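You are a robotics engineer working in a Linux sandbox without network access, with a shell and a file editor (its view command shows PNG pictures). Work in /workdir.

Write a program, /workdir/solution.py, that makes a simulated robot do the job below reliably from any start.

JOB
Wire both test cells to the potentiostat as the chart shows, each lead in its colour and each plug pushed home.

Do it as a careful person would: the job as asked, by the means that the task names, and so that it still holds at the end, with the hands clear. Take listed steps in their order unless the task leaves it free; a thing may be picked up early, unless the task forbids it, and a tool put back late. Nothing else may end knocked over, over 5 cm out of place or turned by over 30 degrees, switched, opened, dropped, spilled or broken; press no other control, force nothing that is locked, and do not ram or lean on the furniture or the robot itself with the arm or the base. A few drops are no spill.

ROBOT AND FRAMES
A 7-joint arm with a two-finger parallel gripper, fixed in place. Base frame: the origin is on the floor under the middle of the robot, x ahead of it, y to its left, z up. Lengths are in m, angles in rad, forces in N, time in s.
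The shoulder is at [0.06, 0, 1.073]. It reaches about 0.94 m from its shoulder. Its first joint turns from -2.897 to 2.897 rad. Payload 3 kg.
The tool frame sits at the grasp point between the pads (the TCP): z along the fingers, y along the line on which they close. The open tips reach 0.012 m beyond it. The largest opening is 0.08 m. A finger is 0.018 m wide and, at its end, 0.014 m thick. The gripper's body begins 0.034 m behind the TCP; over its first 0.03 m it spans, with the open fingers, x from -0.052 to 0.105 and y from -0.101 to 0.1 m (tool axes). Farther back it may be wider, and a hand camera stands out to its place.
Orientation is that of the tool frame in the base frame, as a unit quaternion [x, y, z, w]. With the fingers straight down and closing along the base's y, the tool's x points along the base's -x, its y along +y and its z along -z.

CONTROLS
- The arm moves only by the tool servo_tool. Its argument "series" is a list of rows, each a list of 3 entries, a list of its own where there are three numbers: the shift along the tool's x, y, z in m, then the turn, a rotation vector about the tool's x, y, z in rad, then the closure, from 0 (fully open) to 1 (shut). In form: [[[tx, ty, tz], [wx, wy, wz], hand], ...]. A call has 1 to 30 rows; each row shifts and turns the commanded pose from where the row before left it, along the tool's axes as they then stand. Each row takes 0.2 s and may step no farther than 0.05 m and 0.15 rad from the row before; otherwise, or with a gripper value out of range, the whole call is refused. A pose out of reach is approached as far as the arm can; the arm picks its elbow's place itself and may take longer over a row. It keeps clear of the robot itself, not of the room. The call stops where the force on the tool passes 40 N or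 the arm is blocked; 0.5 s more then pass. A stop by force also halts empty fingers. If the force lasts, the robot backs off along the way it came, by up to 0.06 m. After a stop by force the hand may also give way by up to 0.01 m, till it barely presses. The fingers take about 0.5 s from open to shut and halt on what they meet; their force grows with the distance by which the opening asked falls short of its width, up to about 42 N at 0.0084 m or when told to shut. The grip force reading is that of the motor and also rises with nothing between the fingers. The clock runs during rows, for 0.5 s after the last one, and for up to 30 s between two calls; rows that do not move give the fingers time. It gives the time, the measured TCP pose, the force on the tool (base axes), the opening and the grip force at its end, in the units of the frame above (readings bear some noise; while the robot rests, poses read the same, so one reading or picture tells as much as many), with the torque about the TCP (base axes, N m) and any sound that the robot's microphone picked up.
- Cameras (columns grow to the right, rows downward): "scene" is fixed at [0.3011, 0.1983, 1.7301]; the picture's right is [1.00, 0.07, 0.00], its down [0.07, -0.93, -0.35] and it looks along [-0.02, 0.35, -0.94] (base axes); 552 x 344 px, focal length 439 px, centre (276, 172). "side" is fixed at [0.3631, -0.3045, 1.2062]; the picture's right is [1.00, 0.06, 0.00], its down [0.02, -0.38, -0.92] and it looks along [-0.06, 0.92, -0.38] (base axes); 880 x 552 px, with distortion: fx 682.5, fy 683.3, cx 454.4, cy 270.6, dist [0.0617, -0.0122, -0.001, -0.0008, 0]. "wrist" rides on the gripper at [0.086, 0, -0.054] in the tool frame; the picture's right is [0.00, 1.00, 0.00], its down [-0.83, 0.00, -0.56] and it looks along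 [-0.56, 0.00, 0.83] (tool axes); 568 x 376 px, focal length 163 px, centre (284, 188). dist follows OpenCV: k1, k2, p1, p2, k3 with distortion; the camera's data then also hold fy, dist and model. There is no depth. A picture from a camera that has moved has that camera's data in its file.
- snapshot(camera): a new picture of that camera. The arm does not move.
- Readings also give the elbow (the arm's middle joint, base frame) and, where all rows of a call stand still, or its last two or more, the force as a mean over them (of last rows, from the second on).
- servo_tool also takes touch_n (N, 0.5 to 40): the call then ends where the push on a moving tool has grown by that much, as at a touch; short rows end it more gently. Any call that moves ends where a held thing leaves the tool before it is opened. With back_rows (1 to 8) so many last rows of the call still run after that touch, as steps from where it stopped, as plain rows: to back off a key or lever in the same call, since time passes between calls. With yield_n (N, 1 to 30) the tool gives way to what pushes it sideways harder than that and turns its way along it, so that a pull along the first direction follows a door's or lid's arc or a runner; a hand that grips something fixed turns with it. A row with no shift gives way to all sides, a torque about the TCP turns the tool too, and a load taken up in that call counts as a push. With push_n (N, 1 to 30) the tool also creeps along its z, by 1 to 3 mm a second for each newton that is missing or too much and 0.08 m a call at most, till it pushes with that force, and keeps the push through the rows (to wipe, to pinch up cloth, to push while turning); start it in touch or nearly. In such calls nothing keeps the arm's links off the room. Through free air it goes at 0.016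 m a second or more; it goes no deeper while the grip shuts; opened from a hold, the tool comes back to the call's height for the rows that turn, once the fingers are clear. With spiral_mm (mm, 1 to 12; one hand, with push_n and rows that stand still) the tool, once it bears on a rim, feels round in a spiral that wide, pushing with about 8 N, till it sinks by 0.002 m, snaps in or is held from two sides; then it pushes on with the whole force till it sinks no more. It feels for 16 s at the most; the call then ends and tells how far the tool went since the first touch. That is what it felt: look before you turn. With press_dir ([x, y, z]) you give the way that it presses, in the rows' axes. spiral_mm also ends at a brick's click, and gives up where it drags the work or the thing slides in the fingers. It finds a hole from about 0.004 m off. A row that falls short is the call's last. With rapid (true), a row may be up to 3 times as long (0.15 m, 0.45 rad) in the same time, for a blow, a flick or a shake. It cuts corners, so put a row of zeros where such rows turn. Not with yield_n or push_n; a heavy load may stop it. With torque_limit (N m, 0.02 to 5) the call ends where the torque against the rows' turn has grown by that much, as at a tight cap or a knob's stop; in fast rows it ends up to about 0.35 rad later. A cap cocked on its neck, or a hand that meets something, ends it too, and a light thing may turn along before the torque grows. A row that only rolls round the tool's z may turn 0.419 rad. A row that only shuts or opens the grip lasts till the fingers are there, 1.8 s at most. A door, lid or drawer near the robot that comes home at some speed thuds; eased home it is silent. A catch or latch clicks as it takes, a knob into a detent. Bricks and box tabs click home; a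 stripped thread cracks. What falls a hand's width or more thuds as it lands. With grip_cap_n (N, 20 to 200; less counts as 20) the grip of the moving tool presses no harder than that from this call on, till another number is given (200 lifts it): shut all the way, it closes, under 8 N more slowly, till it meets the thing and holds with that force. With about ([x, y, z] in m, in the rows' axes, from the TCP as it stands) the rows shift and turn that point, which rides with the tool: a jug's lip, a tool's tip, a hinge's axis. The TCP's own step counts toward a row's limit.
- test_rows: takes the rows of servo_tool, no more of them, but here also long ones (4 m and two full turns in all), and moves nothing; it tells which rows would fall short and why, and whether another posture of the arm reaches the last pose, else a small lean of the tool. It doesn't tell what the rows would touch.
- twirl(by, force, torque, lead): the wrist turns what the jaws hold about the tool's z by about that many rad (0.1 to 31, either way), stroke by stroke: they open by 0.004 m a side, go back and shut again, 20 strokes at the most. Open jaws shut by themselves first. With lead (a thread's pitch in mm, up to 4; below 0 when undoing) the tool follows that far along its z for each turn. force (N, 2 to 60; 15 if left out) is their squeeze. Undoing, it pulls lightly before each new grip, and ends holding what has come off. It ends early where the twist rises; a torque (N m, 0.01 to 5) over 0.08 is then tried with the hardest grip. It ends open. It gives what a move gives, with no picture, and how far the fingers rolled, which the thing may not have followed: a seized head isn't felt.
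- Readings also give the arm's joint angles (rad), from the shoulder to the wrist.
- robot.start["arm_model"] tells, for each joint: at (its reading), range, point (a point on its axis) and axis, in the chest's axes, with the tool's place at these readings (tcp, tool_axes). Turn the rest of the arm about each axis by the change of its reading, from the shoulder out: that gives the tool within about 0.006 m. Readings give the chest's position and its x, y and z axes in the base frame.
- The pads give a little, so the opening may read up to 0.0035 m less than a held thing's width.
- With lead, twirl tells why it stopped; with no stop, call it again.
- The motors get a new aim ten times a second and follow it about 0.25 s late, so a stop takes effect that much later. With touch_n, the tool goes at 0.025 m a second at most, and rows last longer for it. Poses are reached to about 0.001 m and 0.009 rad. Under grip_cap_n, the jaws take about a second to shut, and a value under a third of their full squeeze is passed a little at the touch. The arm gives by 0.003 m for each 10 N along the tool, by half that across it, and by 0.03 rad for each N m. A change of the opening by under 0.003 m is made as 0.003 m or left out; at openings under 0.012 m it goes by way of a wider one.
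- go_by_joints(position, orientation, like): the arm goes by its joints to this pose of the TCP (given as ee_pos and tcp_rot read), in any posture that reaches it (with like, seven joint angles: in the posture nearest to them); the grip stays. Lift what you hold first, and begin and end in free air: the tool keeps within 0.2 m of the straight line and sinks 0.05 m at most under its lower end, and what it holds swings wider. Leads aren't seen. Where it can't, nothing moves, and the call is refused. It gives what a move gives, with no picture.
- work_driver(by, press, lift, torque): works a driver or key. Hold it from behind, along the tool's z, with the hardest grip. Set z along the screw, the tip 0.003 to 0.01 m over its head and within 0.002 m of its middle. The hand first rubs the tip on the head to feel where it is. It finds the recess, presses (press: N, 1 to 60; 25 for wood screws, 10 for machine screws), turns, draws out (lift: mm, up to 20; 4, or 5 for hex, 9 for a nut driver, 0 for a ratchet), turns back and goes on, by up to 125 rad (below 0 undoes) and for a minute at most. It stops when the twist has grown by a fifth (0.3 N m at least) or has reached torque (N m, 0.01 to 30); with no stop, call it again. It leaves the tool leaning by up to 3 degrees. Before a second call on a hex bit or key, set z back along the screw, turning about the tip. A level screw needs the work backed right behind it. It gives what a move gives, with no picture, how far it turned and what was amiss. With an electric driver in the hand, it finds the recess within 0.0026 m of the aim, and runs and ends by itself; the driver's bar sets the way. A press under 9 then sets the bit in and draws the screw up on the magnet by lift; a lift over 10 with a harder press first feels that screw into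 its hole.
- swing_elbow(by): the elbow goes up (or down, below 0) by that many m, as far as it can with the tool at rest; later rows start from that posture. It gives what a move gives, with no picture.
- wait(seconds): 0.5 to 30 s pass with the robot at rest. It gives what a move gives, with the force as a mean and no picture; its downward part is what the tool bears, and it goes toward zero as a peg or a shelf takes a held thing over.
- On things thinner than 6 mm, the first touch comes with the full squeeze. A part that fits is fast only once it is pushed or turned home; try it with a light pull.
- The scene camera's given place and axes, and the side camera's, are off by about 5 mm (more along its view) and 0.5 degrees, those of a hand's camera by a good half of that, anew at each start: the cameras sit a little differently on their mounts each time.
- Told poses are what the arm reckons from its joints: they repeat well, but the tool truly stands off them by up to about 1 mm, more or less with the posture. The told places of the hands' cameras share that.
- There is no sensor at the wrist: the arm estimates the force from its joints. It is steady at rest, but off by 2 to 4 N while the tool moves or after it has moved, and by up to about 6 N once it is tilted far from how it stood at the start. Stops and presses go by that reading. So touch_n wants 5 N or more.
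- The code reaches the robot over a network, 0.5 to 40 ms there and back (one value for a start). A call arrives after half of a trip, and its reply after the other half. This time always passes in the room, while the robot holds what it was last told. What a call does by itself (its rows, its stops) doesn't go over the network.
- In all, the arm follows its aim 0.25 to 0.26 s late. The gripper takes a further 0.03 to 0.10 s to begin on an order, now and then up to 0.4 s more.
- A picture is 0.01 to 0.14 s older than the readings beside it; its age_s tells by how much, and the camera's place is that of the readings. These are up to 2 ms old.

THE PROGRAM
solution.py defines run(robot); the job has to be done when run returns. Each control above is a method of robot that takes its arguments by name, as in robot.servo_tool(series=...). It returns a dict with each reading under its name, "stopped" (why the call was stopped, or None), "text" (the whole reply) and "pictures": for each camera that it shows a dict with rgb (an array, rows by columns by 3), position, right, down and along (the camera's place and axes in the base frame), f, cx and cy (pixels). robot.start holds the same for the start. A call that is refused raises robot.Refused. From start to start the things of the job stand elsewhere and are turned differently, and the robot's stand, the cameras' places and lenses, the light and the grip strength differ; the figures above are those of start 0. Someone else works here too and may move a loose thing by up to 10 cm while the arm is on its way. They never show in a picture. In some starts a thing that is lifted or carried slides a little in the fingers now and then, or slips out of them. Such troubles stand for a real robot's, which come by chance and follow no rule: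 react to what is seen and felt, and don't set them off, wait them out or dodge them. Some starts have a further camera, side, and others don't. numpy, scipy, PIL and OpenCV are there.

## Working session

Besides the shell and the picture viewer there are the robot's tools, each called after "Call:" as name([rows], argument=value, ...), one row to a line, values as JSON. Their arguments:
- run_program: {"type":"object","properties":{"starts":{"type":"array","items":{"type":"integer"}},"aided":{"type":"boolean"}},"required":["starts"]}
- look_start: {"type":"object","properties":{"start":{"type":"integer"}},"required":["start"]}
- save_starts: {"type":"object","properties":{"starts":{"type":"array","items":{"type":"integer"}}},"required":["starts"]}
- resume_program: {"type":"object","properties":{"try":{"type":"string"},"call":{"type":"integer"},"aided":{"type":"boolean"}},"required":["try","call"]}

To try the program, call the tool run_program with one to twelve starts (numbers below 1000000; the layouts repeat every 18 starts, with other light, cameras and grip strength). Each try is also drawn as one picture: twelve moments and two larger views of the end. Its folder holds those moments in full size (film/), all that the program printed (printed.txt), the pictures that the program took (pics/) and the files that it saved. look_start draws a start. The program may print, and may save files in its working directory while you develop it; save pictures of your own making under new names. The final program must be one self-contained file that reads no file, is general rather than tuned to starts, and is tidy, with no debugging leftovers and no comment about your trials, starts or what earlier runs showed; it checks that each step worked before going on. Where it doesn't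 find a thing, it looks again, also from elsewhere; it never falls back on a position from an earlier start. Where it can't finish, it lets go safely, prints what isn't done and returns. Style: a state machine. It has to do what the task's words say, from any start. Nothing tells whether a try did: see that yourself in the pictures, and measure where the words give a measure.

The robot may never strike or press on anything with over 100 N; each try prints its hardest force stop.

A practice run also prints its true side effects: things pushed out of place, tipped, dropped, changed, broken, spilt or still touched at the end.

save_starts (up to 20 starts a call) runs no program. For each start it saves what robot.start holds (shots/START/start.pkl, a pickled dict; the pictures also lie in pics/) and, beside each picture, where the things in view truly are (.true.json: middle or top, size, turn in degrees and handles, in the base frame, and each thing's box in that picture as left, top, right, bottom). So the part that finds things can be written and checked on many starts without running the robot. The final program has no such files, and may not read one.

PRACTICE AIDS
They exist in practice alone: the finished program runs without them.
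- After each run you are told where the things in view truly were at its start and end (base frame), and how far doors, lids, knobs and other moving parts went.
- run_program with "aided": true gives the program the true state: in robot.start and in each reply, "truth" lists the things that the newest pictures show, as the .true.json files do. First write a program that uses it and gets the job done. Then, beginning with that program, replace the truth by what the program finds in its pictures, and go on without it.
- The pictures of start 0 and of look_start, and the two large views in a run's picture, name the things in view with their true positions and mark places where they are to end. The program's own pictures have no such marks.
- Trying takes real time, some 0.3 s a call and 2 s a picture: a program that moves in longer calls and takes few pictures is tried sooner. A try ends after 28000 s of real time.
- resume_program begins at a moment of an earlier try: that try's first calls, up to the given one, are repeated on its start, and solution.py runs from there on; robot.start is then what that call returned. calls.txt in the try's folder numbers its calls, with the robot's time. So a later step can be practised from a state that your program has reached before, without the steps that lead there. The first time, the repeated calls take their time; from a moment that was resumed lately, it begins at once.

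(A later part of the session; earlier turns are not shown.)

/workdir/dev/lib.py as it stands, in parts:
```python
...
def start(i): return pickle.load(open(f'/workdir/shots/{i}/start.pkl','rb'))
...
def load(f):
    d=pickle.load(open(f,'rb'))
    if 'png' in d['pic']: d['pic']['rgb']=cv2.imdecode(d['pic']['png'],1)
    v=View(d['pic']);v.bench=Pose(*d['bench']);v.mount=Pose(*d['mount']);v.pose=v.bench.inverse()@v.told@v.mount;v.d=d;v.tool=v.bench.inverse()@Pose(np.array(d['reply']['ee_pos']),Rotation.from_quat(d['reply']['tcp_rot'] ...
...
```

```bash
cd /workdir; cat src/p6_job.py
```

```text
# ----------------------------------------------------------------------------------- job

BENCH_LEVEL = 0.735     # roughly; the pictures tell it exactly
CARRY_HEIGHT = 0.08
HANGING_HEIGHT = 0.42   # a lead that is held this high by one end hangs free
HELD_GAP = 0.0148       # what the opening reads with a plug's body between the pads
MAX_SETBACKS = 10       # since the last plug went home
MAX_SURVEYS = 70        # in all
SURVEY_POSES = [tool_pose(-0.29, -0.2, 0.15), tool_pose(-0.2, -0.08, 0.2, tilt=-0.2), tool_pose(-0.1, -0.21, 0.15),
                tool_pose(0.1, -0.21, 0.15), tool_pose(0.2, -0.08, 0.2, tilt=-0.2), tool_pose(0.32, -0.2, 0.15)]
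FURTHER_POSES = [tool_pose(-0.3, -0.1, 0.14), tool_pose(-0.17, -0.15, 0.13), tool_pose(0, -0.08, 0.14),
                 tool_pose(0.17, -0.15, 0.13), tool_pose(0.36, -0.08, 0.14)]
CHART_POSES = [tool_pose(0, -0.15, 0.26), tool_pose(0, -0.08, 0.25, tilt=0.6), tool_pose(0.05, -0.15, 0.22, tilt=0.2)]
CALIBRATION_POSES = [
    tool_pose(-0.17, -0.08, 0.13, 0, 0.3), tool_pose(-0.17, -0.07, 0.14, 0.6, 0.3),
    tool_pose(-0.1, -0.07, 0.14, -0.6, 0.3), tool_pose(0, -0.06, 0.14, 0, 0, 0.3),
    tool_pose(0, -0.06, 0.13, 0, 0.55, -0.3), tool_pose(0.1, -0.07, 0.14, 0.6, 0.3),
    tool_pose(0.17, -0.07, 0.14, -0.6, 0.3), tool_pose(0.17, -0.08, 0.13, 0, 0.3)]


def shifted(pose, x=0.0, y=0.0, z=0.0):
    return Pose(pose.at + [x, y, z], pose.axes)


class Job:
    """The state machine. Each state is a method that gives the next state, or None at the end."""

    def __init__(self, robot):
        self.robot = robot
        self.arm = Arm(robot)
        self.sockets, self.plugs, self.mishaps, self.cleared_for = [], [], [], []
        self.furniture = self.hull = self.task = self.move = self.held = self.spot = None
        self.setbacks = self.surveys = self.most_home = self.tries = 0
        self.look_further = False

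    def run(self):
        state = self.locate
        while state:
            trace("STATE", None, state.__name__)
            try:
                state = state()
            except self.robot.Refused as refusal:
                state = self.setback(f"A call was refused: {refusal}")
            except (ValueError, IndexError, cv2.error) as error:
                state = self.setback(f"What was seen made no sense: {error}")

    def setback(self, what):
        """Notes what went wrong. Gives the state in which to begin afresh."""
        print(what)
        trace("SETBACK", None, what)
        self.setbacks += 1
        if self.setbacks > MAX_SETBACKS:
            return self.give_up
        if self.held:
            return self.put_down
        return self.survey if self.sockets else self.locate if self.arm.bench is NO_SHIFT else self.study

    # Finding the instruments.

    def set_bench(self, front):
        """Puts the bench frame under a front that is given in the present bench frame."""
        self.arm.bench = self.arm.bench @ Pose(front.at - SOCKET_HEIGHT * UP, front.axes)

    def locate(self):
        """Finds the potentiostat roughly, in the first pictures or from places round the robot."""
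        pictures = self.robot.start["pictures"]
        scene = View(pictures["scene"])
        bearing = yaw_of(scene.on_level(scene.centre, BENCH_LEVEL) - SHOULDER)
        views = [View(pictures[name]) for name in ("wrist", "side", "scene") if name in pictures]
        for offset in (0, -0.35, 0.35, -0.7, None):
            for view in views:
                found = find_potentiostat(view)
                if found:
                    self.set_bench(found[0])
                    return self.study
            if offset is not None:
                lookout = SHOULDER + 0.48 * heading(bearing + offset)
                self.arm.move(tool_pose(*lookout, bearing + offset, 0.1))
                views = [self.arm.look()]
        return self.setback("The potentiostat was not found.")

    def study(self):
        """Reads the chart and measures the sockets."""
        arm = self.arm
        for place in CHART_POSES:
            arm.move(place)
            view = arm.look()
            found = find_potentiostat(view)
            if not found:
                continue
            self.set_bench(found[0])
            view.pose = arm.bench.inverse() @ view.told
            cells, wires = find_cells(view), read_chart(view)
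            trace("study", None, (found[0].at, found[1], cells, wires))
            if cells and wires and [min(wire for wire in wires if k in wire[1:])[0] for k in range(3, 9)] == found[1]:
                break
        else:
            return self.setback("The chart or the cells could not be made out.")
        views = [view]
        for place in CALIBRATION_POSES:
            arm.move(place)
            views.append(arm.look())
        cell_row = [(x, WHITE) for x in CELL_X]
        rows = [cell_row, list(zip(CHANNEL_X, found[1])), cell_row]
        guesses = [[x, 0, SOCKET_HEIGHT, 0] for x in (cells[0], 0, cells[1])]
        arm.mount, fronts, sound = calibrate(views, arm.bench, arm.mount, guesses, rows)
        if not sound:
            return self.setback("The sockets could not be measured.")
        middle = front_pose([*fronts[1, :2], fronts[:, 2].mean(), yaw_of(np.cross(UP, fronts[2, :3] - fronts[0, :3]))])
        self.set_bench(middle)
        fronts = [Pose(middle.into(front[:3]) + SOCKET_HEIGHT * UP, np.eye(3)) for front in fronts]
        self.furniture = furniture_map(fronts[::2])
        places = [front.at + [x, -BODY_LENGTH / 2, 0] for front, row in zip(fronts, rows) for x, _ in row]
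        self.sockets = [None] * len(places)
        for colour, *ends in wires:
            pair = [Socket(f"{COLOUR_NAMES[colour]} socket {k + 1}", colour, np.r_[places[k], 0, 0, 0]) for k in ends]
            for k, socket, partner in zip(ends, pair, pair[::-1]):
                socket.partner, self.sockets[k] = partner, socket
        trace("sockets", None, np.array(places)[[1, 5, 10]])
        return self.survey

    # Choosing what to do.

    def survey(self):
        """Looks the bench over for all plugs and cords."""
        arm = self.arm
        arm.opening = MAX_OPENING
        arm.unwind()
        self.hull = Hull()
        self.surveys += 1
        places = SURVEY_POSES + FURTHER_POSES * self.look_further
        for place in sorted(places, key=lambda place: place.at[0], reverse=bool(arm.pose.at[0] > 0)):
            if not arm.move(place) and arm.reply["stopped"]:
                return self.unhook
            self.hull.add(arm.look())
        earlier, self.plugs = self.plugs, []
        for colour in range(3):
            plugs = find_plugs(self.hull, colour, self.sockets, earlier)
            if len(plugs) >= 2:
                pair_plugs(plugs, self.hull)
            self.plugs += plugs
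        self.look_further = sum(plug.cord is not None for plug in self.plugs) < len(self.sockets)
        trace("survey", None, self)
        return self.check

    def check(self):
        """Checks that the plugs are still home. One that was heard to come out is the one that has moved most."""
        seated = {plug.socket: plug for plug in self.plugs if plug.socket}
        moved = {socket: socket.depth - seated[socket].at[1] if socket in seated else np.inf
                 for socket in self.sockets if socket.clicked}
        for socket, distance in moved.items():
            if "pop" in self.arm.sounds:
                socket.clicked = distance < min(max(moved.values()), 0.0035)
            elif socket in seated and seated[socket].share > 0.5:
                socket.clicked, socket.depth = distance < 0.006, seated[socket].at[1]
        self.arm.sounds.clear()
        if len(self.sockets) - len(self.undone()) > self.most_home:
            self.most_home, self.setbacks, self.mishaps = len(self.sockets) - len(self.undone()), 0, []
        if not self.undone():
            return self.finish
        return self.choose if self.surveys < MAX_SURVEYS else self.give_up

    def undone(self):
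        """The sockets that have no plug home, or whose plug's cord leads to a wrong socket."""
        done = {plug.socket for plug in self.plugs if plug.socket and plug.socket.clicked
                and (plug.cord is None or plug.mate.socket in (None, plug.socket.partner))}
        return [socket for socket in self.sockets if socket not in done]

    def surroundings(self, plug, filled=()):
        """What is round a plug, or will be once further sockets are filled."""
        plugs = self.plugs + [Plug(socket.colour, socket.home, 0.0, socket) for socket in filled]
        return Surroundings(self.furniture, plugs, self.hull, plug, self.arm.bench.into(SHOULDER), self.mishaps)

    def plan(self, plug, socket, clear_of=None):
        """The ways to take the plug to the socket or, if they are poor, to an easier place; the best first.

        With no socket, the plug is only to be got clear of the wire that will hang from another socket.
        """
        surroundings = self.surroundings(plug)
        moves = plan_moves(surroundings, plug, socket) if socket else []
        if not plug.socket and (not moves or moves[0].cost > SHIFT_COST + 3):
            wires = [(other, 1.5) for other in self.sockets
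                     if other.colour != plug.colour and other.home[0] < other.partner.home[0] and not socket]
            detours = plan_shifts(surroundings, plug, wires + [(clear_of, np.inf)] * bool(clear_of))
            if plug.at[1] > -0.13 or not detours:
                detours += plan_tugs(surroundings, plug)
            moves += [replace(move, cost=move.cost + SHIFT_COST * bool(socket)) for move in detours]
        moves.sort(key=lambda move: move.cost)
        trace("task", None, (plug.params, socket and socket.name, moves and (round(moves[0].cost, 2), moves[0].hold, moves[0].goal, moves[0].tug)))
        return moves

    def hemmed_in(self, plug, socket):
        """The loose plugs that would be hard to take if a lead were begun with this plug and socket."""
        if not socket or plug.socket or plug.mate.socket:
            return []
        hemmed = []
        for other in self.plugs:
            filled = [socket] if other is plug.mate else [socket, socket.partner]
            covered = other is not plug.mate and clearance(other.params, socket) < 0
            near = other.at[1] > -0.11 and min(abs(end.home[0] - other.at[0]) for end in filled) < 0.11
            if other is not plug and not other.socket and (covered or near and self.cramps(filled, other)):
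                hemmed.append(other)
        return hemmed

    def cramps(self, filled, plug):
        """Whether plugs in these sockets would make a loose plug hard to take."""
        cost = taking_cost(self.surroundings(plug, filled), plug)
        return cost > 9 and cost >= taking_cost(self.surroundings(plug), plug) + 2

    def choose(self):
        """Picks the plug to move next."""
        least = np.inf
        for harm, plug, socket in open_tasks(self.plugs, self.sockets):
            if harm < least:
                harm += 3 * len(self.hemmed_in(plug, socket))
                trace("harm", None, (round(harm, 1), len(self.hemmed_in(plug, socket))))
                moves = self.plan(plug, socket) if harm < least else []
                if moves and harm + 0.4 * moves[0].cost < least:
                    least, self.task = harm + 0.4 * moves[0].cost, (plug, socket, None)
        return self.make_room if least < np.inf else self.setback("No plug can be taken as things lie.")

    def make_room(self):
        """Before a lead is begun, turns to any loose plug that it would hem in."""
        plug, socket, _ = self.task
        for other in self.hemmed_in(plug, socket):
            if self.cleared_for.count(socket) + self.cleared_for.count(socket.partner) < 4:
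                moves = self.plan(other, None, socket)
                if moves and moves[0].cost < 18:
                    self.cleared_for.append(socket)
                    self.task = (other, None, socket)
                    break
        return self.inspect

    # Moving one plug.

    def refresh(self, plug, views):
        """Fits the plug anew to close views. Tells whether it is still there."""
        fresh = refine_plug(views, plug.colour, plug.params, (0.003, 0.003, 0.002, 0.1, 0.1, 0.005))
        trace("refresh", None, fresh and (fresh.params - plug.params, round(fresh.share, 2)))
        if not fresh or fresh.share < 0.2:
            return False
        plug.params = fresh.params * [1, 1, 1, 1, 1, 0]
        if plug.at[2] < PLUG_WIDTH / 2 + 0.0015 and abs(plug.params[4]) < 0.07:     # it lies flat on the bench
            plug.params[[2, 4]] = PLUG_WIDTH / 2, 0
        return True

    def note_mishap(self):
        self.mishaps.append(self.move.hold.fingertips(self.move.plug.params))

    def inspect(self):
        """Looks at the plug from close by and settles how to take it."""
        arm, plug = self.arm, self.task[0]
        arm.unwind()
        x, y = np.clip(plug.at[0], -0.3, 0.4), min(plug.at[1] + 0.03, -0.06)
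        for side in (1, -1) if arm.pose.at[0] > x else (-1, 1):
            arm.move(tool_pose(x + 0.045 * side, y, 0.11, tilt=0.15))
            self.hull.add(arm.look())
        if not self.refresh(plug, self.hull.views[-2:]):
            return self.setback("The plug is no longer where it lay.")
        face_forward(self.hull, plug)
        for move in self.plan(*self.task)[:12]:
            self.move, hold, params = move, move.hold, move.plug.params
            landing = hold.tool(params, hold.slide)
            if arm.reaches(*self.way_to(landing), landing, hold.tool(params), hold.shut().tool(move.goal)):
                trace("move", None, (params, move.socket and move.socket.name or move.tug and "TUG", move.cost, move.hold, move.goal))
                return self.take
            self.note_mishap()
        return self.setback("The plug is out of reach.")

    def way_to(self, tool):
        """Waypoints to 5 cm over a pose. The hand turns where it cannot meet the instruments."""
        yaw = yaw_of(-tool.axes[:, 0])
        yaw += 2 * np.pi * (yaw < -2.3)
        x, y = tool.at[0], min(tool.at[1], -0.06 - 0.07 * np.sin(min(abs(yaw), np.pi / 2)))
        return [tool_pose(x, y, 0.11, yaw / 2, 0.25), Pose(np.array([x, y, 0.11]), tool.axes), shifted(tool, z=0.055)]

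    def take(self):
        """Lowers the fingers round the plug and shuts them."""
        arm, plug, hold = self.arm, self.move.plug, self.move.hold
        arm.opening = 0.05
        arm.move(*self.way_to(hold.tool(plug.params, hold.slide)))
        view = arm.look()
        if not self.move.tug and view.shows(plug.pose.out(plug_corners())):
            if not self.refresh(plug, [view]) or not self.refresh(plug, [view, *self.hull.views[-2:]]):
                return self.leave("The plug is no longer where it lay.")
        landing, tool = hold.tool(plug.params, hold.slide), hold.tool(plug.params)
        arm.opening = hold.opening
        arm.move(shifted(landing, z=0.045))
        arm.move(landing, step=0.003, touch_n=7)
        if hold.slide and arm.pose.at[2] < landing.at[2] + 0.003:
            arm.move(tool, step=0.003, touch_n=7)
        if np.linalg.norm(arm.pose.at - tool.at) > 0.004:
            arm.move(shifted(landing, z=arm.pose.at[2] + 0.002 - landing.at[2]), touch_n=7)
            self.note_mishap()
            return self.leave("The fingers met something on their way.")
        arm.grip(0)
        on_body = not self.move.tug and abs(hold.along) < 0.02
        if not (HELD_GAP - 0.0015 if on_body else 0.0008) < arm.gap < HELD_GAP + 0.0015:
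            arm.grip(hold.opening)
            self.note_mishap()
            return self.leave("The fingers did not shut on the plug alone.")
        self.held = hold.shut().tool(np.zeros(6)).inverse()
        return self.unplug if plug.socket else self.carry if self.move.socket else self.shift

    def tool_at(self, params):
        """Where the tool stands when the held plug has this pose."""
        return plug_pose(params) @ self.held.inverse()

    def held_at(self):
        return (self.arm.pose @ self.held).at

    def shift(self):
        """Draws the plug over the bench to an easier place. If a cord gets taut, it is given slack again."""
        arm = self.arm
        start = shifted(arm.pose, z=0.003)
        if not arm.move(start, shifted(self.tool_at(self.move.goal), z=0.003), touch_n=8):
            way = np.linalg.norm(arm.pose.at - start.at)
            arm.move(arm.pose.towards(start, 0.05 / max(way, 0.05)), touch_n=12)
            self.note_mishap()
        arm.grip(LET_GO_OPENING)
        return self.leave(None if self.task[2] else "A plug had to be drawn clear first.")

    def unplug(self):
        """Draws a plug that is not home, or in a wrong socket, straight out."""
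        self.arm.move(shifted(self.arm.pose, y=-0.025), step=0.003)
        self.arm.sounds.clear()
        self.move.plug.socket.clicked = False
        return self.carry

    def lookout(self):
        """The place for sighting the held plug: beside its socket, whose colour would blur its outline."""
        return self.tool_at([self.move.goal[0] + SOCKET_PITCH * self.move.socket.inward, -0.06, CARRY_HEIGHT, 0, 0, 0])

    def carry(self):
        """Draws the plug from under the sockets, lifts it and takes it near its socket.

        A lead that may be hooked into another is lifted till it has slid out, and is laid down afresh.
        """
        arm, socket, lookout = self.arm, self.move.socket, self.lookout()
        clear = shifted(arm.pose, y=min(0, -0.07 - self.held_at()[1]), z=0.004)
        above = shifted(clear, z=CARRY_HEIGHT - self.held_at()[2])
        way = [clear, above, Pose(np.r_[self.way_to(above)[0].at[:2], above.at[2]], above.axes)]
        tangle = find_tangle(self.move.plug, socket, self.plugs, self.sockets)
        trace("tangle", None, tangle)
        if tangle is not None:
            x, y = tangle[0], np.clip(tangle[1] + 0.05, -0.2, -0.1)
            aside = socket.home[0] + 0.2 * socket.inward
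            places = [(x, y, 0.28), (x, y, HANGING_HEIGHT), (aside, -0.13, HANGING_HEIGHT)]
            way += [self.tool_at([*place, 0, 0, 0]) for place in places]
        if abs(lookout.at[0] - way[-1].at[0]) > 0.1:
            way.append(shifted(lookout, y=-0.05))
        self.tries = 0
        if arm.move(*way, lookout, touch_n=12):
            return self.sight
        self.note_mishap()
        return self.setback("The plug caught on something or slipped.")

    def sight(self):
        """Measures how the plug sits in the fingers."""
        view = self.arm.look()
        view.pose = (self.arm.pose @ self.held).inverse() @ view.pose
        params, share = fit_held_plug(view, self.move.plug.colour)
        trace("held", None, (params, share))
        if share > 0.35:
            self.held = self.held @ plug_pose(params)
            if -0.017 < self.held.inverse().at[1] < 0.004 and abs(params[4]) < 0.35:
                return self.insert
        self.note_mishap()
        return self.setback("The plug does not sit in the fingers as it should.")

    def insert(self):
        """Feels for the hole and pushes till the plug clicks home. A pin that binds is rocked."""
        arm, goal = self.arm, self.move.goal
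        before = self.tool_at(goal - [0, PIN_LENGTH + 0.008, 0, 0, 0, 0])
        over = shifted(before, z=CARRY_HEIGHT - goal[2])
        pin = self.held.out(np.array([0, (BODY_LENGTH + PIN_LENGTH) / 2, 0])).tolist()
        arm.sounds.discard("snap")

        def depth():
            return self.held_at()[1] - goal[1] + PIN_LENGTH

        if arm.move(over, before, touch_n=8):
            arm.move(self.tool_at(goal), step=0.002, touch_n=8)
            trace("touch", None, self.held_at() - goal[:3])
            if "snap" not in arm.sounds and depth() < 0.005:
                arm.push(20, spiral_mm=4)
            for rock in (0, 0.11, -0.22, 0.11):
                if "snap" not in arm.sounds and depth() > 0.002 and arm.gap > 0.01:
                    arm.push(24, rock, about=pin)
            trace("pushed", None, ("snap" in arm.sounds, self.held_at() - goal[:3]))
        if "snap" in arm.sounds:
            self.move.socket.clicked, self.move.socket.depth = True, goal[1]
            return self.let_go
        if depth() > 0.008:
            self.note_mishap()
            return self.let_go
        self.tries += 1
        arm.move(before, step=0.005)
        arm.move(over, self.lookout())
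        return self.sight if self.tries < 3 and arm.gap > 0.01 else self.setback("The plug did not go in.")

    def let_go(self):
        """Opens the fingers and takes them off the plug in its socket."""
        arm = self.arm
        arm.grip(LET_GO_OPENING)
        arm.move(shifted(arm.pose, y=-0.012, z=0.02), step=0.012)
        return self.leave(None if self.move.socket.clicked else "The plug stuck before it was home.")

    def put_down(self):
        """Lays a plug that could not be plugged in back on the bench."""
        arm, plug, hold = self.arm, self.move.plug, self.move.hold.shut()
        here, self.held = self.held_at(), None
        if arm.gap > 0.01:
            goal = plan_rest(self.surroundings(plug), plug, hold, np.r_[here, 0, 0, 0], False)[1]
            tool = hold.tool([*here[:2] - [0, 0.03], PLUG_WIDTH / 2, 0, 0, 0] if goal is None else goal)
            arm.move(shifted(tool, z=arm.pose.at[2] - tool.at[2]), touch_n=10)
            if not arm.move(shifted(arm.pose, z=tool.at[2] + 0.002 - arm.pose.at[2]), step=0.003, touch_n=8):
                arm.move(shifted(arm.pose, z=0.002))
        arm.grip(LET_GO_OPENING)
        return self.leave()

    def leave(self, why=None):
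        """Takes the empty hand up, feeling for a cord that may have caught on it. Gives the next state."""
        self.held, self.spot = None, self.arm.pose.at
        onward = self.setback(why) if why else self.survey if self.setbacks <= MAX_SETBACKS else self.give_up
        free = self.arm.move(*self.way_to(self.arm.pose)[::-1], touch_n=7) or not self.arm.reply["stopped"]
        return onward if free else self.unhook

    def unhook(self):
        """Gives a cord that has caught on a finger some slack and tips it off to either side."""
        arm = self.arm
        x = (arm.pose.at if self.spot is None else self.spot)[0]
        for side in (0, 1, -1):
            arm.move(tool_pose(x + 0.05 * side, -0.08, 0.09, 0, 0.25, 0.4 * side), touch_n=10)
            arm.opening = MAX_OPENING
        arm.move(tool_pose(x, -0.12, 0.16), touch_n=7)
        return self.setback("A cord caught on the hand.")

    # The end.

    def finish(self):
        print("Both cells are wired and all plugs are home.")

    def give_up(self):
        """Lays down what the hand holds and tells what is left."""
        if self.held:
            return self.put_down
        print("Not done:", ", ".join(socket.name for socket in self.undone()) if self.sockets else "all of the wiring")


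def run(robot):
    Job(robot).run()
```

```bash
cd /workdir; cat src/p1_instruments.py; grep -n "SHOULDER" src/*.py | head -20; cat dev/trace.py; ls runs | tail -12
```

```text
# --------------------------------------------------------------------------- instruments

def round_blobs(view, colour):
    """Middles and areas of the filled ellipses of a colour."""
    count, labels, stats, middles = cv2.connectedComponentsWithStats(
        (view.tint[..., colour] > 0.25).astype(np.uint8))
    blobs = []
    for k in range(1, count):
        left, top, width, height, area = stats[k]
        if 6 <= area <= 2500:
            rows, cols = np.nonzero(labels[top:top + height, left:left + width] == k)
            spread = np.linalg.eigvalsh(np.cov(cols, rows, bias=True) + np.eye(2) / 12)
            if area > 0.75 * 4 * np.pi * np.sqrt(spread.prod()) and spread[1] < 12 * spread[0]:
                blobs.append((middles[k], area, colour))
    return blobs


def front_pose(params):
    """The frame of a row of sockets from its middle (x, y, z) and its yaw."""
    return Pose(np.array(params[:3], float), turn(params[3] * UP))


def along_x(xs):
    return np.outer(xs, [1.0, 0.0, 0.0])


def find_potentiostat(view):
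    """The frame and the colours of the potentiostat's six sockets, or None."""
    blobs = [blob for colour in range(3) for blob in round_blobs(view, colour)]
    triples = []
    for a, c in itertools.permutations(blobs, 2):
        span = np.linalg.norm(c[0] - a[0])
        if a[2] != c[2] and span < 9 * np.sqrt(a[1]):
            triples += [(a, b, c) for b in blobs if b[2] not in (a[2], c[2])
                        and np.linalg.norm(b[0] - (a[0] + c[0]) / 2) < 0.12 * span]
    best, least = None, 0.04
    for first, second in itertools.permutations(triples, 2):
        pixels = np.array([blob[0] for blob in first + second])
        steps = np.diff(pixels, axis=0) / np.diff(CHANNEL_X)[:, None]
        if np.linalg.norm(np.diff(steps, axis=0), axis=1).max() > 0.3 * np.linalg.norm(steps[2]):
            continue
        rays = view.rays(pixels[[0, -1]])
        if rays[:, 2].max() > -0.1:
            continue
        ends = rays / -rays[:, 2:]
        ends = view.pose.at + ends * np.ptp(CHANNEL_X) / np.linalg.norm(ends[1] - ends[0])
        guess = [*ends.mean(0), yaw_of(np.cross(UP, ends[1] - ends[0]))]
        fit = least_squares(lambda p: (view.project(front_pose(p).out(along_x(CHANNEL_X))) - pixels).ravel(), guess)
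        front = front_pose(fit.x)
        if front.into(view.pose.at)[1] > 0:
            continue
        corners = view.project(front.out(SOCKET_RADIUS * np.array([[0, 0, 0], [1, 0, 0], [0, 0, 1.0]])))
        size = np.median([blob[1] for blob in first + second]) / (np.pi * abs(np.linalg.det(corners[1:] - corners[0])))
        error = np.abs(fit.fun).max() / np.linalg.norm(pixels[1] - pixels[0])
        if 0.5 < size < 1.8 and error < least * 2:
            best, least = (front, [blob[2] for blob in first + second]), error / 2
    return best


def socket_signal(view, colour):
    return view.rgb.min(2) if colour == WHITE else np.ascontiguousarray(view.chroma[..., colour])


def find_socket(view, front, x, colour, reach):
    """The pixel of a socket's middle, looked for within reach of where it should be, or None."""
    cell = 0.0005
    half = round(1.25 * SOCKET_RADIUS / cell)
    steps = np.arange(-half - round(reach / cell), half + round(reach / cell) + 1) * cell
    grid = plane_grid(front.out(np.array([x, 0.0, 0.0])), front.axes[:, 0], -UP, steps, steps)
    radius = np.hypot(*np.mgrid[-half:half + 1, -half:half + 1]) * cell
    disc = np.clip((SOCKET_RADIUS - radius) / 0.002 + 0.5, 0, 1).astype(np.float32)
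    ring = ((radius < half * cell) & (radius > 0.005)).astype(np.float32)
    score = np.nan_to_num(cv2.matchTemplate(view.sample(socket_signal(view, colour), grid), disc,
                                            cv2.TM_CCOEFF_NORMED, mask=ring), posinf=0.0)
    row, col = np.unravel_index(score.argmax(), score.shape)
    if score[row, col] < 0.85 or not (0 < row < len(score) - 1 and 0 < col < len(score) - 1):
        return None
    fine = [(a - c) / (2 * (a - 2 * b + c)) for a, b, c in (score[row - 1:row + 2, col], score[row, col - 1:col + 2])]
    middle = grid[row + half, col + half] + cell * (fine[1] * front.axes[:, 0] - fine[0] * UP)
    rim = middle + 1.3 * SOCKET_RADIUS * np.array([UP, -UP, front.axes[:, 0], -front.axes[:, 0]])
    return view.project(middle) if view.shows(rim) else None


def find_cells(view):
    """Where the middle sockets of the two cells lie along the bench, or None."""
    cell = 0.001
    xs, zs = np.arange(-0.45, 0.45, cell), np.arange(-0.022, 0.0225, cell)
    strip = view.sample(socket_signal(view, WHITE), plane_grid(SOCKET_HEIGHT * UP, np.eye(3)[0], -UP, xs, zs))
    down, across = np.mgrid[-15:16, -56:57] * cell
    discs = np.min([np.hypot(across - x, down) for x in CELL_X], 0) < SOCKET_RADIUS
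    score = cv2.matchTemplate(strip, discs.astype(np.float32), cv2.TM_CCOEFF_NORMED).max(0)
    middles = xs[56:-56]
    sides = [score * (side * middles > CHANNEL_X[-1] + 2 * SOCKET_PITCH) for side in (-1, 1)]
    return [middles[side.argmax()] for side in sides] if min(side.max() for side in sides) > 0.55 else None


def calibrate(views, bench, mount, fronts, rows):
    """Fits the camera's mount and the three fronts to the sockets that the views show.

    fronts holds each front's (x, y, z, yaw) and rows its sockets' (x, colour).
    Gives the mount, the fronts and whether the fit is sound.
    """
    told = [bench.inverse() @ view.told for view in views]
    params = np.concatenate([mount.at, Rotation.from_matrix(mount.axes).as_rotvec(), np.ravel(fronts)])

    def place(p):
        for view, pose in zip(views, told):
            view.pose = pose @ Pose(p[:3], turn(p[3:6]))
        return [front_pose(front) for front in p[6:].reshape(-1, 4)]

    def residuals(p):
        poses = place(p)
        errors = [view.project(poses[k].out(np.array([x, 0.0, 0.0]))) - pixel for view, k, x, pixel in seen]
        return np.concatenate([np.ravel(errors), p[:3] / 0.008, p[3:6] / 0.03])

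    for reach in (0.015, 0.008, 0.004):
        poses = place(params)
        seen = [(view, k, x, find_socket(view, poses[k], x, colour, reach))
                for view in views for k, row in enumerate(rows) for x, colour in row]
        seen = [entry for entry in seen if entry[3] is not None]
        if min(sum(entry[1] == k for entry in seen) for k in range(len(rows))) < 6:
            return mount, fronts, False
        fit = least_squares(residuals, params, loss="soft_l1", f_scale=0.5, x_scale=0.001)
        params = fit.x
    place(params)
    trace("calib", None, (len(seen), np.sqrt(np.mean(fit.fun[:-6] ** 2)), params))
    return Pose(params[:3], turn(params[3:6])), params[6:].reshape(-1, 4), np.median(np.abs(fit.fun)) < 0.6


def read_chart(view):
    """The chart's wires, each as its colour and the numbers (from the left) of its two sockets, or None.

    A level line through the chart's dots crosses twelve patches of colour. The wires run below it.
    """
    xs, zs = np.arange(-0.22, 0.22, 0.001), np.arange(0.2, 0.05, -0.001)
    tint = view.sample(view.tint, plane_grid(np.array([0.0, CHART_Y, 0.0]), np.eye(3)[0], UP, xs, zs))
    paint = np.where(tint.max(2) > 0.14, tint.argmax(2), -1)
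    lines = []
    for row, line in enumerate(paint):
        patches = [(colour, list(columns)) for colour, columns in itertools.groupby(range(len(xs)), line.__getitem__)]
        patches = [(colour, columns) for colour, columns in patches if colour >= 0 and 3 <= len(columns) <= 25]
        if sorted(colour for colour, _ in patches) == sorted([RED, GREEN, BLUE] * 4):
            lines.append((sum(len(columns) for _, columns in patches), row, patches))
    if not lines:
        return None
    _, row, dots = max(lines)
    wires = []
    for colour in range(3):
        own = [k for k, dot in enumerate(dots) if dot[0] == colour]
        below = tint[row:, :, colour]
        left, middle, right = (np.median(below[:, dots[a][1][-1]:dots[b][1][0]].max(0)) for a, b in zip(own, own[1:]))
        trace("chart", None, np.round([left, middle, right], 3))
        if min(left, right) < 0.06:
            return None
        crossed = middle > 0.6 * min(left, right)
        wires += [(colour, own[a], own[b]) for a, b in (((0, 2), (1, 3)) if crossed else ((0, 1), (2, 3)))]
    return wires
src/p4_plan.py:4:SHOULDER = np.array([0.06, 0.0, 1.073])
src/p5_arm.py:70:        x, y, _ = target.at - SHOULDER
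src/p6_job.py:69:        bearing = yaw_of(scene.on_level(scene.centre, BENCH_LEVEL) - SHOULDER)
src/p6_job.py:78:                lookout = SHOULDER + 0.48 * heading(bearing + offset)
src/p6_job.py:173:        return Surroundings(self.furniture, plugs, self.hull, plug, self.arm.bench.into(SHOULDER), self.mishaps)

import pickle as _pk, time as _tm, os as _os
np.set_printoptions(precision=4,suppress=True,linewidth=200)
_N=[0];_T0=_tm.time()
def log(*a):
    with open('trace.txt','a') as f: print(*a,file=f)
def drawmap(hull,plugs,z=2):
    S=np.array([hull.solid(c) for c in range(3)])
    im=np.full(S.shape[2:]+(3,),200,np.uint8);im[hull.seen[1]<2]=170
    top=np.where(S.any(1),(S*GRID_Z[None,:,None,None].astype(np.float32)).max(1),-1)
    for c in range(3):
        m=(top[c]>0)&(top[c]>=top.max(0));col=np.zeros(3);col[2-c]=1
        im[m]=np.clip((110+top[c][m][:,None]*4800)*col+np.maximum(top[c][m][:,None]-.02,0)*3000*(1-col),0,255)
    im=cv2.resize(im,None,fx=z,fy=z,interpolation=cv2.INTER_NEAREST)
    f=lambda p:(((np.asarray(p)[...,:2]-GRID_CORNER)/CELL+.5)*z).astype(np.int32)
    for p in plugs:
        cv2.arrowedLine(im,tuple(f(p.on_axis(-.015))),tuple(f(p.on_axis(.031))),(0,0,0),1,tipLength=.2)
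        if p.cord is not None:
            for q in f(p.cord)[::2]: cv2.circle(im,tuple(q),0,(0,255,255),-1)
    return im[::-1].copy()
def trace(kind,reply,x=None):
    if kind=='servo':
        _N[0]+=1
        log(f"  [{_N[0]}] t{reply['time_s']} p{reply['ee_pos']} F{reply['ft_force']} {reply.get('mean force','')} gap{reply['finger_gap']} {reply.get('heard','')} {({k:v for k,v in x.items() if k!='press_dir'}) if x else ''} {(reply['stopped'] or '')[:90]}")
    elif kind=='look':
        _N[0]+=1
        _os.makedirs('looks',exist_ok=True)
        pic=dict(reply['pictures']['wrist']);pic['png']=cv2.imencode('.png',pic.pop('rgb'))[1]
        _pk.dump(dict(pic=pic,truth=reply.get('truth'),bench=(x.bench.at,x.bench.axes),mount=(x.mount.at,x.mount.axes),reply={k:v for k,v in x.reply.items() if k not in('pictures',)}),open(f'looks/{_N[0]:04d}.pkl','wb'))
        log(f'  [{_N[0]}] look')
    elif kind=='survey':
        _os.makedirs('maps',exist_ok=True)
        cv2.imwrite(f'maps/{_N[0]:04d}.png',drawmap(x.hull,x.plugs))
        log(f'survey [{_N[0]}] real {_tm.time()-_T0:.0f}')
        for p in x.plugs: log('  plug',p.colour,np.r_[p.params[:3],p.yaw,p.params[4:]],round(p.share,2),p.socket and p.socket.name)
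    else: log(kind,x)
019_start7771
019_start90014
021_start215
025_start215
025_start311
025_start317
025_start340
026_start215
026_start317
027_start2
028_start215
028_start317
```

```bash
cd /workdir; python dev/ends.py 019; ls runs/*02[0-9]* -d; cat dev/ends.py; cat dev/sum2.sh
```

```text
runs/021_start215
runs/025_start215
runs/025_start311
runs/025_start317
runs/025_start340
runs/026_start215
runs/026_start317
runs/027_start2
runs/028_start215
runs/028_start317
"""ends.py RUN: tile the last survey's picture of the right-hand side for each start of a run."""
import sys, glob, json, cv2, numpy as np
tiles = []
for d in sorted(glob.glob(f'/workdir/runs/{sys.argv[1]}_start*')):
    js = sorted(glob.glob(d + '/pics/*_wrist.json'), key=lambda p: int(p.split('/')[-1].split('_')[0]))[-6:]
    cams = [json.load(open(j)) for j in js]
    # bench x runs against the picture's right; the higher look nearest the right end
    along = [-np.dot(c['position'], cams[0]['right']) for c in cams]
    order = np.argsort(along)[::-1]
    k = max(order[:4], key=lambda k: (round(cams[k]['position'][2], 2), along[k]))
    im = cv2.imread(js[k][:-4] + 'png')[40:290, 150:420]
    im = cv2.resize(cv2.rotate(im, cv2.ROTATE_180), None, fx=1.6, fy=1.6, interpolation=cv2.INTER_CUBIC)
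    cv2.putText(im, d.split('start')[-1], (4, 20), 0, 0.7, (0, 255, 255), 2)
    tiles.append(im)
while len(tiles) % 4: tiles.append(tiles[0] * 0)
cv2.imwrite('/workdir/dev/a.png', np.vstack([np.hstack(tiles[i:i + 4]) for i in range(0, len(tiles), 4)]))
#!/bin/bash
# moves, setbacks and sounds only
grep -E "^(move|SETBACK|survey)| pop|STATE unhook" /workdir/runs/$1/trace.txt | sed -E 's/np.float64\(([^)]*)\)/\1/g; s/array\(//g; s/Hold\(//; s/(lean|along|raised|opening|twist|slide|roll|flipped)=//g; s/ +/ /g; s/([0-9]\.[0-9]{3})[0-9]+/\1/g; s/: the force on the tool changed.*//; s/, -?0\. *, -?0\. *\]\)//g; s/ real [0-9]+//' | awk '/^survey/{printf "%s ",$2;next}{print}' | cut -c1-${2:-170}
```

View /workdir/dev/a.png

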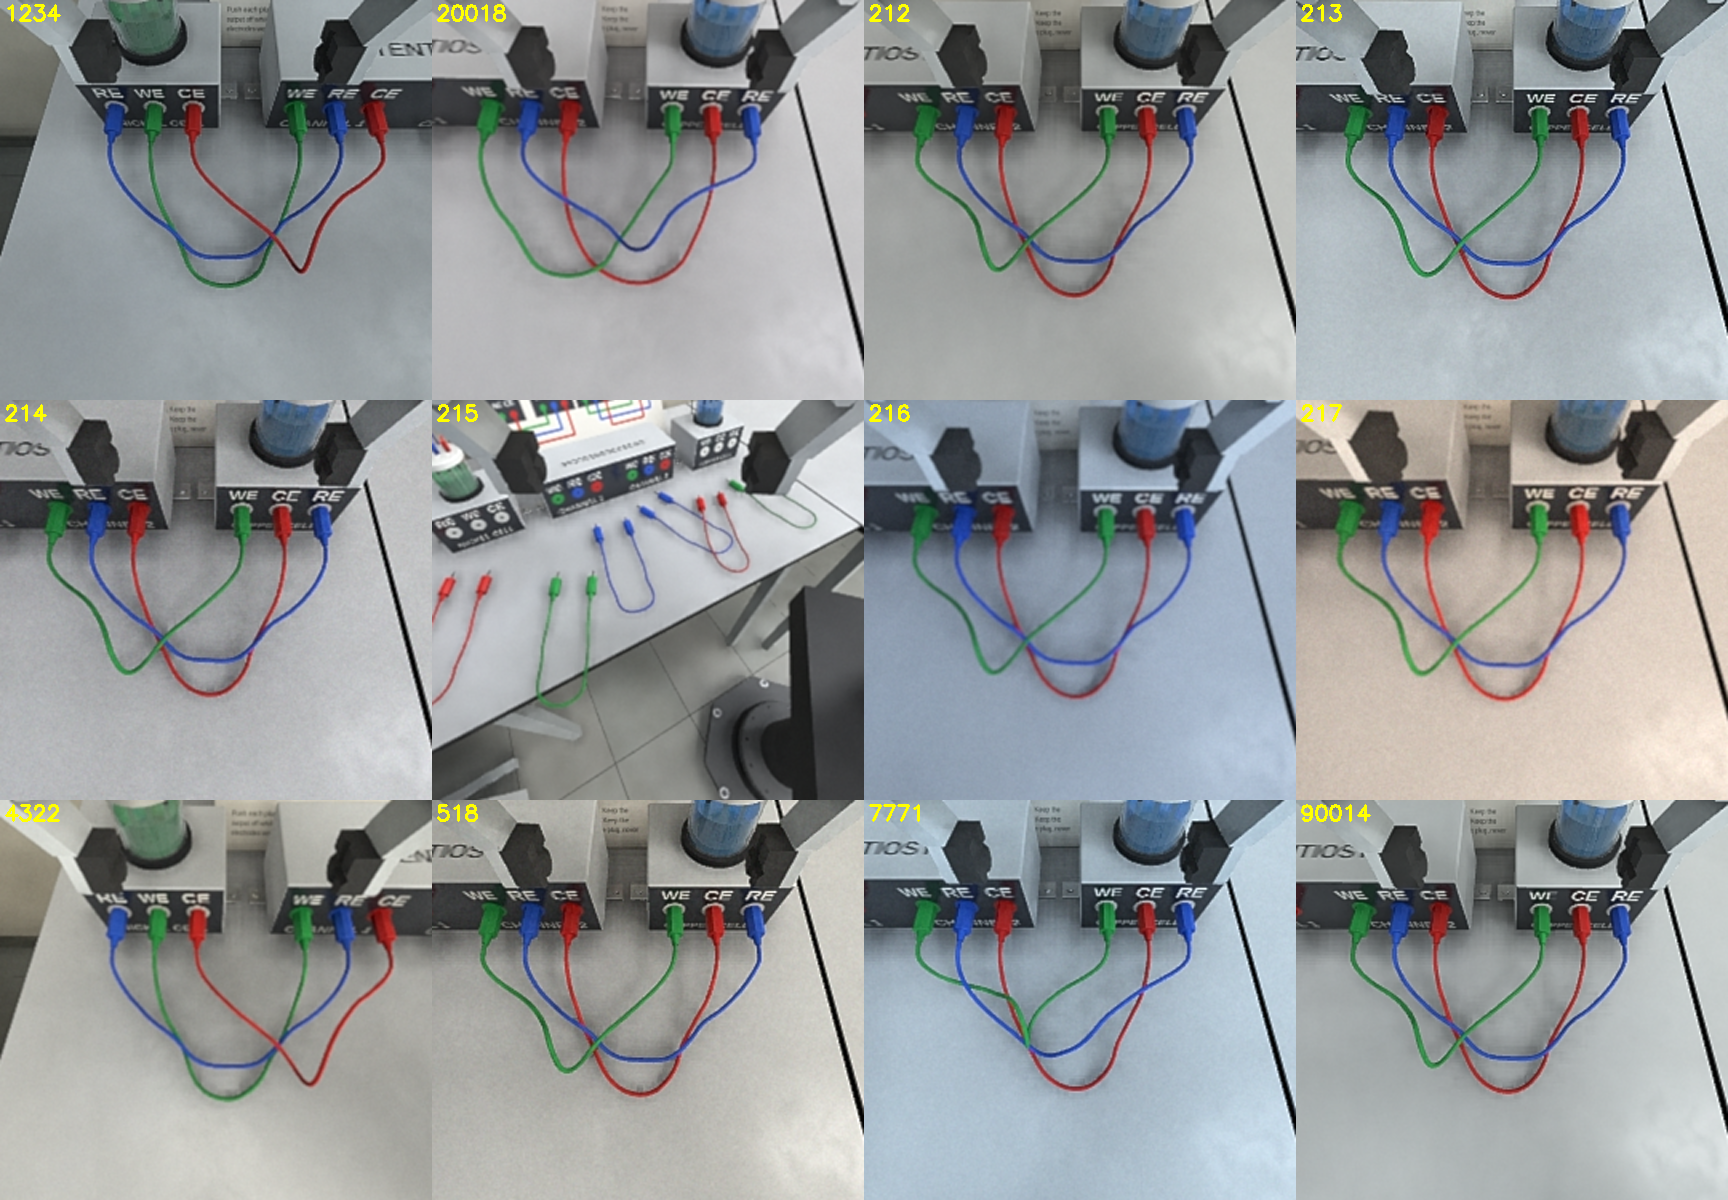

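```bash
cd /workdir; cat runs/019_start215/printed.txt | head -40; cat runs/019_start215/calls.txt | head -30; echo; cat runs/028_start215/printed.txt | cut -c1-300 | head -40
```

```text
The chart or the cells could not be made out.
The chart or the cells could not be made out.
The chart or the cells could not be made out.
The chart or the cells could not be made out.
The chart or the cells could not be made out.
The chart or the cells could not be made out.
The chart or the cells could not be made out.
The chart or the cells could not be made out.
The chart or the cells could not be made out.
The chart or the cells could not be made out.
The chart or the cells could not be made out.
Not done: all of the wiring
1 3.1 s servo_tool
2 3.1 s snapshot
3 4.4 s servo_tool
4 4.4 s snapshot
5 5.2 s servo_tool
6 5.2 s snapshot
7 6.0 s servo_tool
8 6.0 s snapshot
9 6.8 s servo_tool
10 6.9 s snapshot
11 7.7 s servo_tool
12 7.7 s snapshot
13 8.5 s servo_tool
14 8.5 s snapshot
15 9.3 s servo_tool
16 9.3 s snapshot
17 10.1 s servo_tool
18 10.2 s snapshot
19 10.9 s servo_tool
20 11.0 s snapshot
21 11.8 s servo_tool
22 11.8 s snapshot
23 12.6 s servo_tool
24 12.6 s snapshot
25 13.4 s servo_tool
26 13.4 s snapshot
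27 14.2 s servo_tool
28 14.2 s snapshot
29 15.0 s servo_tool
30 15.1 s snapshot

-0.03704666177796224 0.5839833325863624 -2.154779659381259
1.9 (0.25, 1.85, 1.6) every row is in reach
1.9 (0.2, 1.95, 2.2) every row is in reach
1.9 (0.32, 1.8, 1.4) every row is in reach
1.7 (0.25, 1.85, 1.6) every row is in reach
1.7 (0.2, 1.95, 2.2) every row is in reach
1.7 (0.32, 1.8, 1.4) every row is in reach
1.5 (0.25, 1.85, 1.6) would fall short: row 13 (row 13: the arm would meet the robot's body; short by 0.432 m and 0.75 rad; another posture of the arm reaches the last pose
1.5 (0.2, 1.95, 2.2) would fall short: row 13 (row 13: the arm would meet the robot's body; short by 0.432 m and 0.75 rad; another posture of the arm reaches the last pose
1.5 (0.32, 1.8, 1.4) every row is in reach
True None [-0.3512, 0.3178, 1.1502] [1.075, -0.476, 1.206, 1.993, 0.452, 1.353, 1.808] [-0.064, -0.068, 1.367] []
True None [-0.4317, 0.1675, 1.1499] [1.34, -0.564, 1.225, 1.988, 0.538, 1.389, 1.744] [-0.049, -0.124, 1.3551] []
True None [-0.4596, -0.0005, 1.1499] [1.611, -0.644, 1.239, 1.976, 0.606, 1.436, 1.691] [-0.0111, -0.171, 1.3421] []
True None [-0.4312, -0.1683, 1.15] [1.902, -0.705, 1.237, 1.97, 0.665, 1.471, 1.658] [0.0459, -0.2001, 1.331] []
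True None [-0.4127, -0.1615, 1.2498] [2.478, -0.483, 0.782, 1.988, 0.393, 1.321, -0.302] [0.0991, -0.1041, 1.3801] []
True None [-0.3653, -0.1453, 1.5997] [2.485, -0.623, 0.469, 1.557, 0.696, 1.203, -0.38] [0.136, -0.1059, 1.372] []
True None [-0.1756, -0.0804, 1.8496] [2.484, -0.565, 0.141, 1.044, 0.963, 1.185, -0.344] [0.1321, -0.0711, 1.3839] []
True None [-0.1863, 0.0386, 1.8492] [2.238, -0.553, 0.129, 1.063, 0.726, 1.1, -0.281] [0.1119, -0.0819, 1.3848] []
True None [-0.1402, 0.1493, 1.8491] [1.963, -0.548, 0.101, 1.086, 0.532, 1.037, -0.215] [0.0879, -0.0911, 1.3861] []
True None [-0.0484, 0.2253, 1.8501] [1.716, -0.536, 0.065, 1.089, 0.29, 0.997, -0.117] [0.0681, -0.0903, 1.3871] []
True None [0.0692, 0.25, 1.8493] [1.477, -0.538, 0.012, 1.103, 0.061, 0.972, -0.024] [0.051, -0.0901, 1.3869] []
True None [0.0763, 0.4495, 1.5993] [1.454, -0.494, 0.045, 1.595, 0.052, 1.044, -0.028] [0.0471, -0.0756, 1.3902] []
True None [0.0777, 0.4791, 1.0727] [1.709, -0.258, -0.168, 2.374, -0.054, 0.923, 0.04] [0.0739, -0.0, 1.3989] []
```

```bash
cd /workdir; python - <<'E'
import glob, json, cv2, numpy as np
rows=[]
for s in (1234,4322):
    d=f'runs/019_start{s}'
    js=sorted(glob.glob(d+'/pics/*_wrist.png'),key=lambda p:int(p.split('/')[-1].split('_')[0]))[-6:]
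    rows.append(np.hstack([cv2.rotate(cv2.imread(j)[40:290,150:420],cv2.ROTATE_180) for j in js]))
cv2.imwrite('dev/b.png',np.vstack(rows))
import pickle
out=[]
for p in glob.glob('shots/*/start.pkl'):
    st=pickle.load(open(p,'rb'))
    out.append((st['joint angles'][2],p.split('/')[1],st['joint angles'],st['ee_pos']))
for o in sorted(out)[:6]+sorted(out)[-10:]: print(o[1:])
print(len(out))
E
```

```text
('333', [-0.068, -0.396, -0.346, 2.403, -0.147, 1.115, -0.325], [0.4491, -0.1859, 1.0926])
('357', [2.185, 0.143, -0.272, 2.04, 0.045, 0.963, 1.89], [-0.1375, 0.5408, 1.0163])
('323', [1.197, -0.325, -0.195, 2.337, -0.07, 1.122, 1.04], [0.3091, 0.3743, 1.1001])
('330', [1.203, -0.267, -0.136, 2.271, -0.04, 1.138, 1.087], [0.2907, 0.4071, 1.106])
('344', [0.503, -0.588, -0.122, 2.695, -0.079, 1.031, 0.44], [0.3895, 0.1297, 1.0481])
('315', [-0.293, -0.716, -0.115, 2.653, -0.08, 1.203, -0.351], [0.3624, -0.1364, 1.0966])
('322', [1.162, -0.487, 0.518, 2.642, 0.288, 0.949, 1.459], [0.0151, 0.385, 1.0198])
('316', [1.295, -0.354, 0.564, 2.543, 0.236, 0.916, 1.686], [-0.0639, 0.4054, 1.0163])
('16', [1.011, -0.279, 0.621, 2.47, 0.204, 0.911, 1.489], [0.0273, 0.4469, 1.0166])
('305', [1.112, -0.456, 0.627, 2.503, 0.304, 1.035, 1.531], [-0.0242, 0.4101, 1.0519])
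('337', [0.859, -0.431, 0.787, 2.34, 0.328, 1.136, 1.454], [-0.0072, 0.4474, 1.0866])
('317', [0.97, -0.778, 0.897, 2.36, 0.593, 1.374, 1.567], [-0.142, 0.3617, 1.1189])
('347', [0.925, -0.161, 0.913, 2.253, 0.152, 0.991, 1.749], [-0.0848, 0.4836, 1.0441])
('311', [0.761, -0.403, 0.922, 2.407, 0.374, 1.023, 1.442], [-0.0113, 0.4489, 1.0412])
('340', [0.906, -0.195, 0.956, 2.257, 0.188, 1.007, 1.752], [-0.0992, 0.4757, 1.0482])
('215', [1.061, -0.586, 0.96, 2.327, 0.503, 1.223, 1.747], [-0.1873, 0.3742, 1.093])
79
```

View /workdir/dev/b.png

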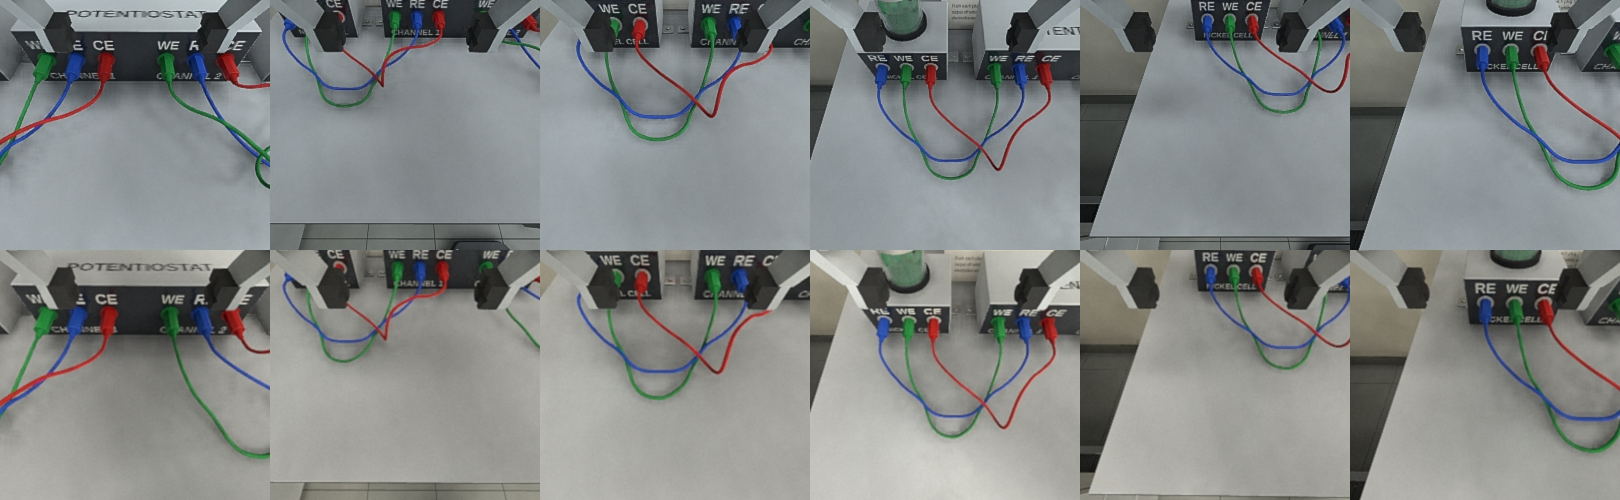

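```bash
cd /workdir; python - <<'E'
s=open('dev/ends.py').read()
s=s.replace("[-6:]","[-11:]")
s=s.replace("""    along = [-np.dot(c['position'], cams[0]['right']) for c in cams]
    order = np.argsort(along)[::-1]
    k = max(order[:4], key=lambda k: (round(cams[k]['position'][2], 2), along[k]))
""","""    along = np.array([-np.dot(c['position'], cams[-1]['right']) for c in cams])
    zs = np.array([c['position'][2] for c in cams])
    high = [k for k in range(len(cams)) if zs[k] > zs.max() - 0.01]
    k = max(k for k in high if along[k] > along[high].max() - 0.05)
""")
open('dev/ends.py','w').write(s)
E
python dev/ends.py 019; python - <<'E'
import cv2
a=cv2.imread('/workdir/dev/a.png'); cv2.imwrite('/workdir/dev/a.png',cv2.resize(a,None,fx=.75,fy=.75,interpolation=cv2.INTER_AREA))
E
```

```text
(no output)
```

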